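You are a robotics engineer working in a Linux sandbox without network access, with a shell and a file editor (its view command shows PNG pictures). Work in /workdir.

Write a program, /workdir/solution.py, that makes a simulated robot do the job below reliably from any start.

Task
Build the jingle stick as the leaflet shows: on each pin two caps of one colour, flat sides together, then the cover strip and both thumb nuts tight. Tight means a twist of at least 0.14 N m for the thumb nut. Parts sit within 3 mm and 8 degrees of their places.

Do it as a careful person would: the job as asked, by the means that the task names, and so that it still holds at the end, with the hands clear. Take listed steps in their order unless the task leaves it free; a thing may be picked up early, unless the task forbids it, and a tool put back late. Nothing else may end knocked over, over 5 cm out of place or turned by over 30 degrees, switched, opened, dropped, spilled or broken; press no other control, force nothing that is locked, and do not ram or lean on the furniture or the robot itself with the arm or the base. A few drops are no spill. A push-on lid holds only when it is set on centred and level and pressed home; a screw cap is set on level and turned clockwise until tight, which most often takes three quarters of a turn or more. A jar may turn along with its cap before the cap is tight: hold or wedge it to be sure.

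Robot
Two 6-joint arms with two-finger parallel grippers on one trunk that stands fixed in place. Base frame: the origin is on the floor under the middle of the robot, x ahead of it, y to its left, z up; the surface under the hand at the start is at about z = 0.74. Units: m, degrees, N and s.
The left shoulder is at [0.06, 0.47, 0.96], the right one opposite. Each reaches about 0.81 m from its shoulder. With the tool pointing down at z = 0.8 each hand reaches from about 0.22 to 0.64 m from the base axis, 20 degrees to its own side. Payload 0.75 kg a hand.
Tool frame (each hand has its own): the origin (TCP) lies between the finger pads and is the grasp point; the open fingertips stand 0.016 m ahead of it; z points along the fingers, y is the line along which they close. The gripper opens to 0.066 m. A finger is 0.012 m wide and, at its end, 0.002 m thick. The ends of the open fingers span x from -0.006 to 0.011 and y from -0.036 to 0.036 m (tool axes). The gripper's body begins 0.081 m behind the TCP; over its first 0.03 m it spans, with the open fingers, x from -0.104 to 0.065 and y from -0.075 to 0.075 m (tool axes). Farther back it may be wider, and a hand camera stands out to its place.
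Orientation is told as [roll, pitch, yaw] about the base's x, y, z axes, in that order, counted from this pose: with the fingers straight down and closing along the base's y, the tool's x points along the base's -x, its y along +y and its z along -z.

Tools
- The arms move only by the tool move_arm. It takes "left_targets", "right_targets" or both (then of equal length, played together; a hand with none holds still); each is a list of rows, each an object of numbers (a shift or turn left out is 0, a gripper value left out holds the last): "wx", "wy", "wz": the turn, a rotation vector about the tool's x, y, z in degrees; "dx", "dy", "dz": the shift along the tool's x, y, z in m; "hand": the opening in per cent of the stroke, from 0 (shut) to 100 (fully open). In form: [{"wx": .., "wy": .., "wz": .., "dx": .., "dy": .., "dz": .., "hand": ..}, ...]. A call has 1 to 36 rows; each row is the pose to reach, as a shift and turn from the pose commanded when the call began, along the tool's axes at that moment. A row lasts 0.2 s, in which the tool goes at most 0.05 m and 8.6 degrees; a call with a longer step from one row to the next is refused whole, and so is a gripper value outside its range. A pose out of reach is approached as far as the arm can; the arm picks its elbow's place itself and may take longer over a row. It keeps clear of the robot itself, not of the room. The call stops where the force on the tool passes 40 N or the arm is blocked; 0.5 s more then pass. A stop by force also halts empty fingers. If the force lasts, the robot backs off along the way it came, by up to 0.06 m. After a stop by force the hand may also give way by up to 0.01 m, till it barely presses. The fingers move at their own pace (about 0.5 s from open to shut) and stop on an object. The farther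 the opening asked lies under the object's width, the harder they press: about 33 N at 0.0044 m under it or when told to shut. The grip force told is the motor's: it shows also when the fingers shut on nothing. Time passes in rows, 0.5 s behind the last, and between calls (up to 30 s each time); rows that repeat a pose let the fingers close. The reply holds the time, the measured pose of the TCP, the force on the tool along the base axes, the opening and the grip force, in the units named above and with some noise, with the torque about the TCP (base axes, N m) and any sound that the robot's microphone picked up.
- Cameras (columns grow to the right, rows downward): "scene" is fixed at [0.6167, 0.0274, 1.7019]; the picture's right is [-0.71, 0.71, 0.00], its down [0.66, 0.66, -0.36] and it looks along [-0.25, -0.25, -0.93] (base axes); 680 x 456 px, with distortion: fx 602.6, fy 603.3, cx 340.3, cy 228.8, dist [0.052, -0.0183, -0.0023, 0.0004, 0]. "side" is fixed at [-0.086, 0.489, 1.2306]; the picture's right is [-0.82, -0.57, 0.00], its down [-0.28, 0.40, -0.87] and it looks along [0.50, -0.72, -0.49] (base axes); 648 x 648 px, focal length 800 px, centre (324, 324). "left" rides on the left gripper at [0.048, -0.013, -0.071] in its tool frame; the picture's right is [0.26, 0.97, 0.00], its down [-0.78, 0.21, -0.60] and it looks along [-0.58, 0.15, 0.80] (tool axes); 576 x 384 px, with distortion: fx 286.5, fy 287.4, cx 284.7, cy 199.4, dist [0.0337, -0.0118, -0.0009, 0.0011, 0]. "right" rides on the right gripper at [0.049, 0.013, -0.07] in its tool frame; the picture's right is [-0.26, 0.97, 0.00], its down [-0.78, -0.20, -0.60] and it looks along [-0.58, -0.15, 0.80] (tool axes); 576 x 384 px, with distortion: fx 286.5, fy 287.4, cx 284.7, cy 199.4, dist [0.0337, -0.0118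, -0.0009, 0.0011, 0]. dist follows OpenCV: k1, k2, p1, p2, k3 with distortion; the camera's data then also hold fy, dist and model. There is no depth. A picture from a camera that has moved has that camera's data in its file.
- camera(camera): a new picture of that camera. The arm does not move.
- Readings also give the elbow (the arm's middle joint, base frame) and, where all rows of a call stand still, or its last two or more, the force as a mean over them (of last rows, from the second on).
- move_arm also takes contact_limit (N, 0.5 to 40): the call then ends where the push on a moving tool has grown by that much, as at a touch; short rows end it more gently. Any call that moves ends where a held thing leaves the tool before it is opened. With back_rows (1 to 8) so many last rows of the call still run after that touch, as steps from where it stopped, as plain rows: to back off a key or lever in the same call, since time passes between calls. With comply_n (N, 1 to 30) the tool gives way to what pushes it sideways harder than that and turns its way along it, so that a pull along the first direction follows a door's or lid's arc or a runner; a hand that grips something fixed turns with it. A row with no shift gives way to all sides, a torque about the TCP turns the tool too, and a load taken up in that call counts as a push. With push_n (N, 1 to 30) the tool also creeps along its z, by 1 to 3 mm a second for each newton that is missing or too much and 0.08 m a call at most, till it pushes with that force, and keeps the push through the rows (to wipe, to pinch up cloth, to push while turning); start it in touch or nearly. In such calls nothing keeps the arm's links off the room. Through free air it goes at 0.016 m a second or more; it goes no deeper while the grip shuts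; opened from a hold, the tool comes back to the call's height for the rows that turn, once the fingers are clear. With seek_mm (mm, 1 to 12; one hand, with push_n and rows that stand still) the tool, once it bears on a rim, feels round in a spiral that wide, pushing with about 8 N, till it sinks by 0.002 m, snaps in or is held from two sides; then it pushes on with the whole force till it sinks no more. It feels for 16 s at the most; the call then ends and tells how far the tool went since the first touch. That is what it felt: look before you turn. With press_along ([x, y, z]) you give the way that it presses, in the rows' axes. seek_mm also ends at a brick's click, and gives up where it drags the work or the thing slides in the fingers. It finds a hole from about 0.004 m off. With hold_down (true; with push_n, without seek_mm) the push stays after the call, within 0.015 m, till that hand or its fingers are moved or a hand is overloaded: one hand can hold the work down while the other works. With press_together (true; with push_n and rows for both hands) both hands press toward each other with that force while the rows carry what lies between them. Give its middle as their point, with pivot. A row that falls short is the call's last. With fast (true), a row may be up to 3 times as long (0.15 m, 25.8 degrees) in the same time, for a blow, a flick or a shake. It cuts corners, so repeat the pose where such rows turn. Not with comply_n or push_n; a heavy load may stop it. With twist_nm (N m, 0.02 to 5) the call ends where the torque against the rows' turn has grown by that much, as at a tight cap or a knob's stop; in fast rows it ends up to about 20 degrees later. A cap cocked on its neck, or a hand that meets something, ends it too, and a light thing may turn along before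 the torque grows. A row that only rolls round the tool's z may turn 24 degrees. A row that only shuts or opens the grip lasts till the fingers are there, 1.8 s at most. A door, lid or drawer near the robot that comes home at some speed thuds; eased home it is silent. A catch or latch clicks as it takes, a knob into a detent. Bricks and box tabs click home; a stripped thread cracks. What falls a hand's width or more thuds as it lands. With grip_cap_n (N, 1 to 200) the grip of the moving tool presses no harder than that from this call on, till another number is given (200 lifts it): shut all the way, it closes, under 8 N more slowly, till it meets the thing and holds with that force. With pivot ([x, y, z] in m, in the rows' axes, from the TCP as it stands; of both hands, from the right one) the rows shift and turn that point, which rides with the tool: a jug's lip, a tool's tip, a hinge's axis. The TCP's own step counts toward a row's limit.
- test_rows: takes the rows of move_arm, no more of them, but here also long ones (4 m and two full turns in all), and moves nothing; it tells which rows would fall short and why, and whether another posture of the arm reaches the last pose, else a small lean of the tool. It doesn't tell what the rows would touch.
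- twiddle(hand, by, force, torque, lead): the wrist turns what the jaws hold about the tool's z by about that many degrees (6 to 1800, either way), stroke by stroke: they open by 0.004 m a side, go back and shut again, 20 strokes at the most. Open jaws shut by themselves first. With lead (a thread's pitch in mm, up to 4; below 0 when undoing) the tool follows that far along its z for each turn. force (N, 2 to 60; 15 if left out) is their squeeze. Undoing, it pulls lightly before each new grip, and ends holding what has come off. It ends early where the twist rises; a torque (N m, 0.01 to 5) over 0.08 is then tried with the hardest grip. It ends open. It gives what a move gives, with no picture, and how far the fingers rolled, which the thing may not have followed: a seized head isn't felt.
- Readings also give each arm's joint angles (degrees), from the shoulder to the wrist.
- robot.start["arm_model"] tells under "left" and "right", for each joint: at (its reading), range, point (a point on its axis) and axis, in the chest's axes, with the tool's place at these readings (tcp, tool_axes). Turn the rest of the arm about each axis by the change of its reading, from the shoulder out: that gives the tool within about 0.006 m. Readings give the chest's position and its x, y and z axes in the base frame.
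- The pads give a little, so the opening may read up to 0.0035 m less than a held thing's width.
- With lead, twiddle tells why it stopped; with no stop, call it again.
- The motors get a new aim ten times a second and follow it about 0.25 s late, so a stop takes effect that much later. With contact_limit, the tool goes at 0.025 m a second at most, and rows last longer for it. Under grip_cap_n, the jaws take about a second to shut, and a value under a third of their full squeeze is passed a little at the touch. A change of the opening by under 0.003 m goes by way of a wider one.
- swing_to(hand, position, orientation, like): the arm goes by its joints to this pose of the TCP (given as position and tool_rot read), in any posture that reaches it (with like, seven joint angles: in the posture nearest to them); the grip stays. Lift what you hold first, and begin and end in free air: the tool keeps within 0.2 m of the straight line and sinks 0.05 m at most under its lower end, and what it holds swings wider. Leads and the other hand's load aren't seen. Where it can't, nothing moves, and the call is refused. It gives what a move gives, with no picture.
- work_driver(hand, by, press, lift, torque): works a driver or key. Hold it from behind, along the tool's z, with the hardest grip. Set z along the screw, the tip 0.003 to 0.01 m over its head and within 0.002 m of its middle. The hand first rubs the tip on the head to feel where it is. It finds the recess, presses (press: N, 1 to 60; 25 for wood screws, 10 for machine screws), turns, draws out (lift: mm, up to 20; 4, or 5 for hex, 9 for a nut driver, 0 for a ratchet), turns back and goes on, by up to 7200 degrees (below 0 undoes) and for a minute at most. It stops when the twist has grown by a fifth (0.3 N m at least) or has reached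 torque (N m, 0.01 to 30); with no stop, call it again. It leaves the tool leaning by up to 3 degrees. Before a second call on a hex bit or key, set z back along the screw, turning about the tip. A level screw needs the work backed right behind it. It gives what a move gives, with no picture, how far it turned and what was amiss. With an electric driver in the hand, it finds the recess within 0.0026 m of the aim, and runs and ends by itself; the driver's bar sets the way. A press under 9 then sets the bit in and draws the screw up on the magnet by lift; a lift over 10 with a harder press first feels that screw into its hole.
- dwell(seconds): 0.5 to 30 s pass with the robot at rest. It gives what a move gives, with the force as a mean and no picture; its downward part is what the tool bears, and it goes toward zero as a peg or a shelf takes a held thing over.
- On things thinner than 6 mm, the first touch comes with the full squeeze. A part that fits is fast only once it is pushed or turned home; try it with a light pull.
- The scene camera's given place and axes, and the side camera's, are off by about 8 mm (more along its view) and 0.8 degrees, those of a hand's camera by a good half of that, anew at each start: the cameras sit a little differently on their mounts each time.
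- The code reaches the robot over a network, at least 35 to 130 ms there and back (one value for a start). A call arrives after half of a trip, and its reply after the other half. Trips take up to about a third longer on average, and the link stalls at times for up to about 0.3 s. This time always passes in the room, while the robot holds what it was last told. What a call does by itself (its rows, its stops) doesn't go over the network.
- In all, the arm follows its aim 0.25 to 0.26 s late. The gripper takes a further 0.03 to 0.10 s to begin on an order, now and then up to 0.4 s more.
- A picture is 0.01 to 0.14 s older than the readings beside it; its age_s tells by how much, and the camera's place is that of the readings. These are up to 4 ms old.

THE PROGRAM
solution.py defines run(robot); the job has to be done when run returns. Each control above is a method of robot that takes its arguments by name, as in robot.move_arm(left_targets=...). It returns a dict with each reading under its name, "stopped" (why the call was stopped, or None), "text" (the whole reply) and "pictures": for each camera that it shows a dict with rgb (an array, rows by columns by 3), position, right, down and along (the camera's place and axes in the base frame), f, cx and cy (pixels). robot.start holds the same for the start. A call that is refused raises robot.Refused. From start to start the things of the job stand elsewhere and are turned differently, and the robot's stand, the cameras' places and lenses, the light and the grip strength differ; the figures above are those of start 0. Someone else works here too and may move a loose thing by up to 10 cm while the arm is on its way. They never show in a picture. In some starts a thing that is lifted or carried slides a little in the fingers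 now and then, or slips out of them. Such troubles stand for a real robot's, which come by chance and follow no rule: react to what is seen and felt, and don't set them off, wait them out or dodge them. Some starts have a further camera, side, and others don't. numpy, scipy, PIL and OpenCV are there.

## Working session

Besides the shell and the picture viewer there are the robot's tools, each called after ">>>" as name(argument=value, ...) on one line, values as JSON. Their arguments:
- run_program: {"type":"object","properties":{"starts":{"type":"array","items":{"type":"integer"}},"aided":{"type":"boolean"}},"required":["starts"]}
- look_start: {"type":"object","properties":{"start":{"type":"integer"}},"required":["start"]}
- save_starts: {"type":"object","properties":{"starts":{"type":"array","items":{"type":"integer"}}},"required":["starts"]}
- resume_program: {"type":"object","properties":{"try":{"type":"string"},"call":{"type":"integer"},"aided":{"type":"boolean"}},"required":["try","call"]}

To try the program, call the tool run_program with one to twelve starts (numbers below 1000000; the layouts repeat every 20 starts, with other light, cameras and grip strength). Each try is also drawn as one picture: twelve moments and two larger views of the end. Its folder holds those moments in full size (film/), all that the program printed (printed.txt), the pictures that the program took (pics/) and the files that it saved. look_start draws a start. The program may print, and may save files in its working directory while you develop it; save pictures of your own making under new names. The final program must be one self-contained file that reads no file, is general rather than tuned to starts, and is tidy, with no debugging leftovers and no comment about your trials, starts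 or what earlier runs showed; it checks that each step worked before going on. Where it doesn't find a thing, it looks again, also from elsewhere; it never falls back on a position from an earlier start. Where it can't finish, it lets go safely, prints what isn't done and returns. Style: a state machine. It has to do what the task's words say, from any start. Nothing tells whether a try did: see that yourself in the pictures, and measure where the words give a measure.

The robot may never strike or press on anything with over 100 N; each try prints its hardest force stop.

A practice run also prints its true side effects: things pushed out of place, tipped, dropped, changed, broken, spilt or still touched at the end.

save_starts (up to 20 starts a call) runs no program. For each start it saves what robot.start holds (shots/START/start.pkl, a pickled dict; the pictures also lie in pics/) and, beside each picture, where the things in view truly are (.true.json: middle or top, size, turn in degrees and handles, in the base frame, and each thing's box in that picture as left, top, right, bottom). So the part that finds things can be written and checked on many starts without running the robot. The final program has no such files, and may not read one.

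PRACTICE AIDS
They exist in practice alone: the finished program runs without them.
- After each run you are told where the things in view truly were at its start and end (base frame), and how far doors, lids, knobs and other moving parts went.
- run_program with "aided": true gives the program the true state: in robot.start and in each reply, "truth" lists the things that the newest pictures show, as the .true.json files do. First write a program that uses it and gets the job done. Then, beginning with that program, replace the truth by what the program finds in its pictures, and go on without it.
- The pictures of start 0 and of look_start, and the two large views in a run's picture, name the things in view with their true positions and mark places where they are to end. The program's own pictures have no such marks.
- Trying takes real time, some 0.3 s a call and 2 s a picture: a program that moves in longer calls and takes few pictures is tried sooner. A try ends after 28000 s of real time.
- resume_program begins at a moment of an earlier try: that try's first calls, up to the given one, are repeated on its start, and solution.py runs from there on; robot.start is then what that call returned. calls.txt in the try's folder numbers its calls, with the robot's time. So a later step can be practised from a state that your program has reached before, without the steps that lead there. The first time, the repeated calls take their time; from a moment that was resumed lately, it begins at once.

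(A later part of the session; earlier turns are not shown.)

```bash
cd /workdir; python dev/final.py; python -m py_compile solution.py; cp solution.py dev/solution_039.py; cut -c1-170 runs/038*/trace.txt | head -70
```

```text
2327 lines
355 == choose strip the cover strip
355 == search paddle None
357 found paddle [0.3888 -0.1201 0.7486] [0.00 -0.00 1.00] -91.2 0.8772
357 == choose paddle None
357 == search strip None
359 found strip [0.3507 -0.1398 0.7569] [-0.00 0.00 1] -89.5 0.8129
359 == choose strip None
359 == <lambda> nut the cover strip
359 == pick strip the cover strip
359 grip right 90.5 0 5.33 0 0.0290 [0.2849 -0.3924 0.7490]
363 measure strip [0.3501 -0.1398 0.7572] moved [-0.56 0.01 0.34] -0.1423 lean 0.1580 [27 0 0 0 0 12 12] [43 5 0 0 0 12 12]
366 measure strip [0.3501 -0.1399 0.7573] moved [0.01 -0.09 0.11] 0.0490 lean 0.1748 [42 12 0 12 12 7 0] [63 12 0 12 12 12 0]
372 grasp miss [-1.20 -3.38 -6.58] [-2.30 -3.60 17.1]
373 width 0.0211 23.6
375 costs 429.6 429.0
375 in hand [3.89 -0.29 21.5] slid [-0.96 -0.29 -0.26] [1.76 -0.86 0.49] [23 12 0 12 12 12 0] [51 12 0 12 12 12 0] 0.0211 24
375 == set_down strip the cover strip
377 costs 267.1 266.7
377 in hand [3.90 -0.18 21.4] slid [0.01 0.11 -0.10] [-0.87 0.08 0.02] [39 12 0 12 12 11 0] [47 12 0 12 12 12 0] 0.0211 23.7
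381 == search strip the cover strip
383 found strip [0.2846 -0.3914 0.7488] [-0.00 -0.00 1.00] -90.6 0.99
383 == choose strip the cover strip
383 == <lambda> nut the cover strip
383 == pick strip the cover strip
383 grip right 89.4 0 0.6019 0 0.0390 None
387 measure strip [0.2841 -0.3912 0.7483] moved [-0.55 0.18 -0.50] -0.0983 lean 0.0522 [41 6 0 0 0 12 12] [45 6 0 0 0 12 12]
390 measure strip [0.2839 -0.3913 0.7484] moved [-0.18 -0.04 0.06] 0.1039 lean 0.0820 [60 12 0 12 12 10 0] [63 12 0 12 12 12 0]
392 grasp miss [-0.19 -1.06 -0.29] [1.30 0.70 -2.40]
393 width 0.0211 24.1
395 costs 339.6 283.3
395 in hand [3.13 -0.15 16.1] slid [0.26 -0.15 -1.21] [1.06 0.01 0.18] [41 12 0 12 12 10 0] [52 12 0 12 12 12 0] 0.0211 24.1
395 == place strip the cover strip
397 costs 363.5 366.2
397 in hand [3.19 -0.20 16.1] slid [0.06 -0.05 0.05] [0.28 -0.03 -0.03] [33 12 0 12 12 9 0] [52 12 0 12 12 12 0] 0.0211 24.6
399 costs 323.7 323.9
399 in hand [3.29 -0.12 16.1] slid [0.10 0.08 -0.05] [0.21 0.02 0.05] [40 12 0 12 12 7 0] [52 12 0 12 12 12 0] 0.0211 24.4
399 measure paddle [0.3877 -0.1178 0.7481] moved [-1.15 2.24 -0.54] 0.1016 lean 0.0765 [37 0 6 0 0 0 0 0 0 0 0 28 0 0 19] [39 0 7 0 0 0 0 0 0 0 0 28 0 0 22]
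401 costs 336.3 337.6
401 in hand [3.04 -0.21 16.3] slid [-0.25 -0.09 0.18] [0.13 -0.01 -0.02] [38 12 0 12 12 9 0] [53 12 0 12 12 12 0] 0.0211 23.9
412 thread True [0.83 -0.49 -5.27] [-3.30 -3.50 1.10]
413 costs 450.9 433.8
413 in hand [3.08 -0.16 16.1] slid [0.04 0.05 -0.13] [-0.07 -4.58 -0.03] [29 12 0 12 12 9 0] [55 12 0 12 12 12 0] 0.0208 24.1
414 down miss [0.82 -1.20 1.60] [-4.60 -4.40 1.40]
416 == check_seat strip the cover strip
419 measure paddle [0.3872 -0.1186 0.7510] moved [-0.53 -0.80 2.91] 0.0628 lean 0.3240 [63 44 0 0 0 0 0 11 0 14 8 13 0 0 0] [70 44 0 0 0 0 0 13 0 14 8 13 0 0 0]
419 measure strip [0.3876 -0.1181 0.7803] moved [0.49 0.46 -1.23] -0.0488 lean 0.1850 [68 5 8 12 11 12 11] [92 12 12 12 12 12 12]
419 seated [-0.47 0.48 -1.23] 0.0000
419 == choose strip the cover strip
419 == <lambda> nut the thumb nut at the head
419 == finish nut the thumb nut at the head
```

>>> run_program(starts=[82,88,91,100])

```text
start 82: the program ran to its end; ended at 1079 s after 661 calls; force stops 0; side effects: none; picture: runs/039_start82/film.png
truly, at the start (base frame, m): jingle paddle middle [0.455, -0.188, 0.772], turned 101.0 degrees; blue jingle cap middle [0.367, 0.041, 0.76], turned 89.0 degrees; blue jingle cap middle [0.435, -0.475, 0.76], turned 89.0 degrees; yellow jingle cap middle [0.442, 0.11, 0.76], turned 89.0 degrees; yellow jingle cap middle [0.362, -0.349, 0.76], turned 89.0 degrees; green jingle cap middle [0.361, -0.414, 0.76], turned 89.0 degrees; green jingle cap middle [0.367, 0.111, 0.76], turned 89.0 degrees; red jingle cap middle [0.36, -0.479, 0.76], turned 89.0 degrees; red jingle cap middle [0.442, 0.04, 0.76], turned 89.0 degrees; cover strip middle [0.359, -0.144, 0.76], turned -91.0 degrees; thumb nut middle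 [0.495, 0.02, 0.754], turned -5.0 degrees; thumb nut middle [0.291, -0.433, 0.754], turned -142.0 degrees; jingle stick project board middle [0.404, -0.175, 0.751], turned -91.0 degrees
truly, at the end (base frame, m): jingle paddle middle [0.292, -0.015, 0.772], turned 88.0 degrees; blue jingle cap middle [0.288, -0.138, 0.766], turned 118.0 degrees; blue jingle cap middle [0.288, -0.138, 0.772], turned 148.0 degrees; yellow jingle cap middle [0.289, -0.095, 0.766], turned 43.0 degrees; yellow jingle cap middle [0.289, -0.095, 0.772], turned 133.0 degrees; green jingle cap middle [0.29, -0.049, 0.766], turned 132.0 degrees; green jingle cap middle [0.291, -0.049, 0.772], turned 73.0 degrees; red jingle cap middle [0.292, -0.006, 0.766], turned 146.0 degrees; red jingle cap middle [0.292, -0.005, 0.772], turned 73.0 degrees; cover strip middle [0.29, -0.072, 0.783], turned -92.0 degrees; thumb nut middle [0.293, 0.036, 0.792], turned -40.0 degrees; thumb nut middle [0.287, -0.18, 0.792], turned -116.0 degrees; teal t-shirt middle [0.61, -0.678, 0.776], its own corners (two of the hem, then the upper outer ends) [[0.605, -0.599, 0.745], [0.613, -0.671, 0.745], [0.511, -0.727, 0.745], [0.686, -0.623, 0.745]], the middle of its top edge [0.587, -0.762, 0.749], 20% lying open; shirt basket middle [0.6, -0.674, 0.765], turned -180.0 degrees; jingle stick project board middle [0.404, -0.175, 0.751], turned -91.0 degrees
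The jingle stick is built.

start 88: the program ran to its end; ended at 1222 s after 734 calls; force stops 0; side effects: none; picture: runs/039_start88/film.png
truly, at the start (base frame, m): jingle paddle middle [0.519, -0.08, 0.772], turned -87.0 degrees; blue jingle cap middle [0.365, 0.14, 0.76], turned 90.0 degrees; blue jingle cap middle [0.44, -0.375, 0.76], turned 90.0 degrees; yellow jingle cap middle [0.44, 0.21, 0.76], turned 90.0 degrees; yellow jingle cap middle [0.365, -0.25, 0.76], turned 90.0 degrees; green jingle cap middle [0.365, -0.315, 0.76], turned 90.0 degrees; green jingle cap middle [0.365, 0.21, 0.76], turned 90.0 degrees; red jingle cap middle [0.365, -0.38, 0.76], turned 90.0 degrees; red jingle cap middle [0.44, 0.14, 0.76], turned 90.0 degrees; cover strip middle [0.36, -0.045, 0.76], turned -90.0 degrees; thumb nut middle [0.324, 0.292, 0.75], turned -56.0 degrees; thumb nut middle [0.32, -0.165, 0.754], turned 4.0 degrees; jingle stick project board middle [0.405, -0.075, 0.751], turned -90.0 degrees; jingle stick leaflet middle [0.702, -0.076, 0.873], turned -91.0 degrees
truly, at the end (base frame, m): jingle paddle middle [0.44, -0.096, 0.772], turned -84.0 degrees; blue jingle cap middle [0.427, 0.025, 0.766], turned 81.0 degrees; blue jingle cap middle [0.427, 0.026, 0.772], turned 155.0 degrees; yellow jingle cap middle [0.433, -0.018, 0.766], turned 81.0 degrees; yellow jingle cap middle [0.431, -0.018, 0.772], turned 126.0 degrees; green jingle cap middle [0.436, -0.062, 0.766], turned 110.0 degrees; green jingle cap middle [0.436, -0.062, 0.772], turned 52.0 degrees; red jingle cap middle [0.442, -0.104, 0.766], turned 125.0 degrees; red jingle cap middle [0.442, -0.104, 0.772], turned 67.0 degrees; cover strip middle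 [0.434, -0.039, 0.783], turned -84.0 degrees; thumb nut middle [0.422, 0.068, 0.792], turned 66.0 degrees; thumb nut middle [0.446, -0.147, 0.792], turned -9.0 degrees; teal t-shirt middle [0.609, -0.578, 0.776], its own corners (two of the hem, then the upper outer ends) [[0.605, -0.499, 0.745], [0.613, -0.571, 0.745], [0.511, -0.627, 0.745], [0.686, -0.523, 0.745]], the middle of its top edge [0.586, -0.662, 0.749], 20% lying open; shirt basket middle [0.6, -0.575, 0.765], turned -180.0 degrees
The jingle stick is built.

start 91: the program ran to its end; ended at 1222 s after 716 calls; force stops 0; side effects: none; picture: runs/039_start91/film.png
truly, at the start (base frame, m): jingle paddle middle [0.432, -0.197, 0.772], turned -89.0 degrees; blue jingle cap middle [0.344, 0.044, 0.76], turned 91.0 degrees; blue jingle cap middle [0.427, -0.47, 0.76], turned 91.0 degrees; yellow jingle cap middle [0.418, 0.115, 0.76], turned 91.0 degrees; yellow jingle cap middle [0.35, -0.346, 0.76], turned 91.0 degrees; green jingle cap middle [0.351, -0.411, 0.76], turned 91.0 degrees; green jingle cap middle [0.343, 0.114, 0.76], turned 91.0 degrees; red jingle cap middle [0.352, -0.476, 0.76], turned 91.0 degrees; red jingle cap middle [0.419, 0.045, 0.76], turned 91.0 degrees; cover strip middle [0.342, -0.141, 0.76], turned -89.0 degrees; thumb nut middle [0.269, 0.038, 0.754], turned 75.0 degrees; thumb nut middle [0.569, -0.467, 0.745], turned 149.0 degrees; jingle stick project board middle [0.387, -0.171, 0.751], turned -89.0 degrees; jingle stick leaflet middle [0.705, -0.116, 0.873], turned -89.0 degrees
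truly, at the end (base frame, m): jingle paddle middle [0.267, -0.193, 0.772], turned -89.0 degrees; blue jingle cap middle [0.266, -0.07, 0.766], turned 77.0 degrees; blue jingle cap middle [0.266, -0.069, 0.772], turned 152.0 degrees; yellow jingle cap middle [0.266, -0.113, 0.766], turned 32.0 degrees; yellow jingle cap middle [0.266, -0.113, 0.772], turned 122.0 degrees; green jingle cap middle [0.267, -0.157, 0.766], turned 136.0 degrees; green jingle cap middle [0.267, -0.157, 0.772], turned 107.0 degrees; red jingle cap middle [0.268, -0.201, 0.766], turned 152.0 degrees; red jingle cap middle [0.268, -0.201, 0.772], turned 138.0 degrees; cover strip middle [0.267, -0.135, 0.783], turned -89.0 degrees; thumb nut middle [0.265, -0.028, 0.792], turned 58.0 degrees; thumb nut middle [0.268, -0.244, 0.792], turned -150.0 degrees; teal t-shirt middle [0.609, -0.678, 0.776], its own corners (two of the hem, then the upper outer ends) [[0.605, -0.599, 0.745], [0.613, -0.671, 0.745], [0.511, -0.727, 0.745], [0.686, -0.623, 0.745]], the middle of its top edge [0.586, -0.762, 0.749], 20% lying open; shirt basket middle [0.6, -0.675, 0.765], turned -180.0 degrees; jingle stick project board middle [0.387, -0.171, 0.751], turned -89.0 degrees
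pick: the nut is not where it was
The jingle stick is built.

start 100: the program ran to its end; ended at 1511 s after 914 calls; force stops 0; side effects: none; picture: runs/039_start100/film.png
truly, at the start (base frame, m): jingle paddle middle [0.423, -0.179, 0.772], turned 97.0 degrees; blue jingle cap middle [0.349, 0.039, 0.76], turned 90.0 degrees; blue jingle cap middle [0.426, -0.475, 0.76], turned 90.0 degrees; yellow jingle cap middle [0.424, 0.11, 0.76], turned 90.0 degrees; yellow jingle cap middle [0.351, -0.351, 0.76], turned 90.0 degrees; green jingle cap middle [0.351, -0.416, 0.76], turned 90.0 degrees; green jingle cap middle [0.349, 0.109, 0.76], turned 90.0 degrees; red jingle cap middle [0.351, -0.481, 0.76], turned 90.0 degrees; red jingle cap middle [0.424, 0.04, 0.76], turned 90.0 degrees; cover strip middle [0.345, -0.146, 0.76], turned -90.0 degrees; thumb nut middle [0.301, 0.194, 0.75], turned 177.0 degrees; thumb nut middle [0.279, -0.475, 0.754], turned 6.0 degrees; jingle stick leaflet middle [0.711, -0.247, 0.873], turned -86.0 degrees; jingle stick project board middle [0.39, -0.175, 0.751], turned -90.0 degrees; teal t-shirt middle [0.609, -0.678, 0.776], its own corners (two of the hem, then the upper outer ends) [[0.605, -0.599, 0.745], [0.613, -0.671, 0.745], [0.511, -0.727, 0.745], [0.686, -0.623, 0.745]], the middle of its top edge [0.586, -0.762, 0.749], 20% lying open; shirt basket middle [0.6, -0.675, 0.765], turned -180.0 degrees
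truly, at the end (base frame, m): jingle paddle middle [0.28, -0.09, 0.772], turned 89.0 degrees; blue jingle cap middle [0.277, -0.213, 0.766], turned 134.0 degrees; blue jingle cap middle [0.277, -0.213, 0.772], turned -180.0 degrees; yellow jingle cap middle [0.278, -0.168, 0.766], turned 91.0 degrees; yellow jingle cap middle [0.278, -0.168, 0.772], turned 118.0 degrees; green jingle cap middle [0.279, -0.125, 0.766], turned 150.0 degrees; green jingle cap middle [0.278, -0.125, 0.772], turned 118.0 degrees; red jingle cap middle [0.279, -0.081, 0.766], turned 167.0 degrees; red jingle cap middle [0.279, -0.081, 0.772], turned 60.0 degrees; cover strip middle [0.279, -0.147, 0.783], turned -91.0 degrees; thumb nut middle [0.281, -0.039, 0.792], turned 157.0 degrees; thumb nut middle [0.277, -0.255, 0.792], turned 33.0 degrees; teal t-shirt middle [0.609, -0.678, 0.776], its own corners (two of the hem, then the upper outer ends) [[0.605, -0.599, 0.745], [0.613, -0.671, 0.745], [0.511, -0.727, 0.745], [0.686, -0.623, 0.745]], the middle of its top edge [0.586, -0.762, 0.749], 20% lying open; shirt basket middle [0.6, -0.675, 0.765], turned -180.0 degrees; jingle stick project board middle [0.39, -0.175, 0.751], turned -90.0 degrees
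place: stopped in row 7 (right hand): the held thing left the tool; the commanded pose is now the measured one
pick: the nut is not where it was
the thumb nut at the handle does not catch the thread
The jingle stick is built.
```

```bash
cd /workdir; cmp solution.py runs/039_start100/solution.py && echo "same as last run"; grep -nE "note\(|checkpoint|# dev|pickle|truth|open\(|/workdir" solution.py; grep -n "^import\|^from" solution.py
```

```text
same as last run
8:from contextlib import suppress
10:import cv2
11:import numpy as np
12:from scipy import ndimage
13:from scipy.spatial.transform import Rotation
```

View /workdir/runs/039_start100/film.png

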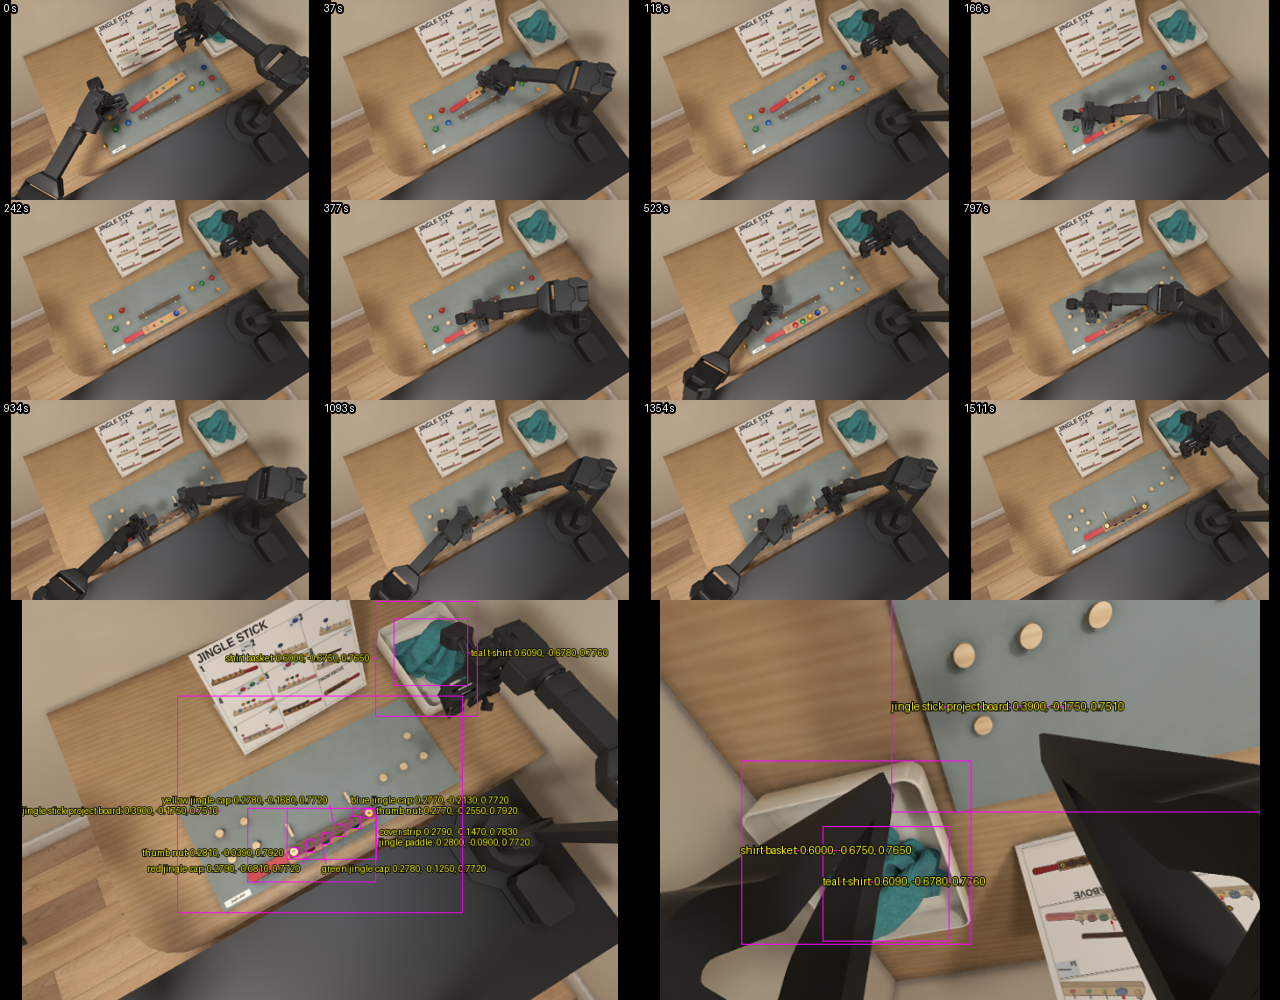

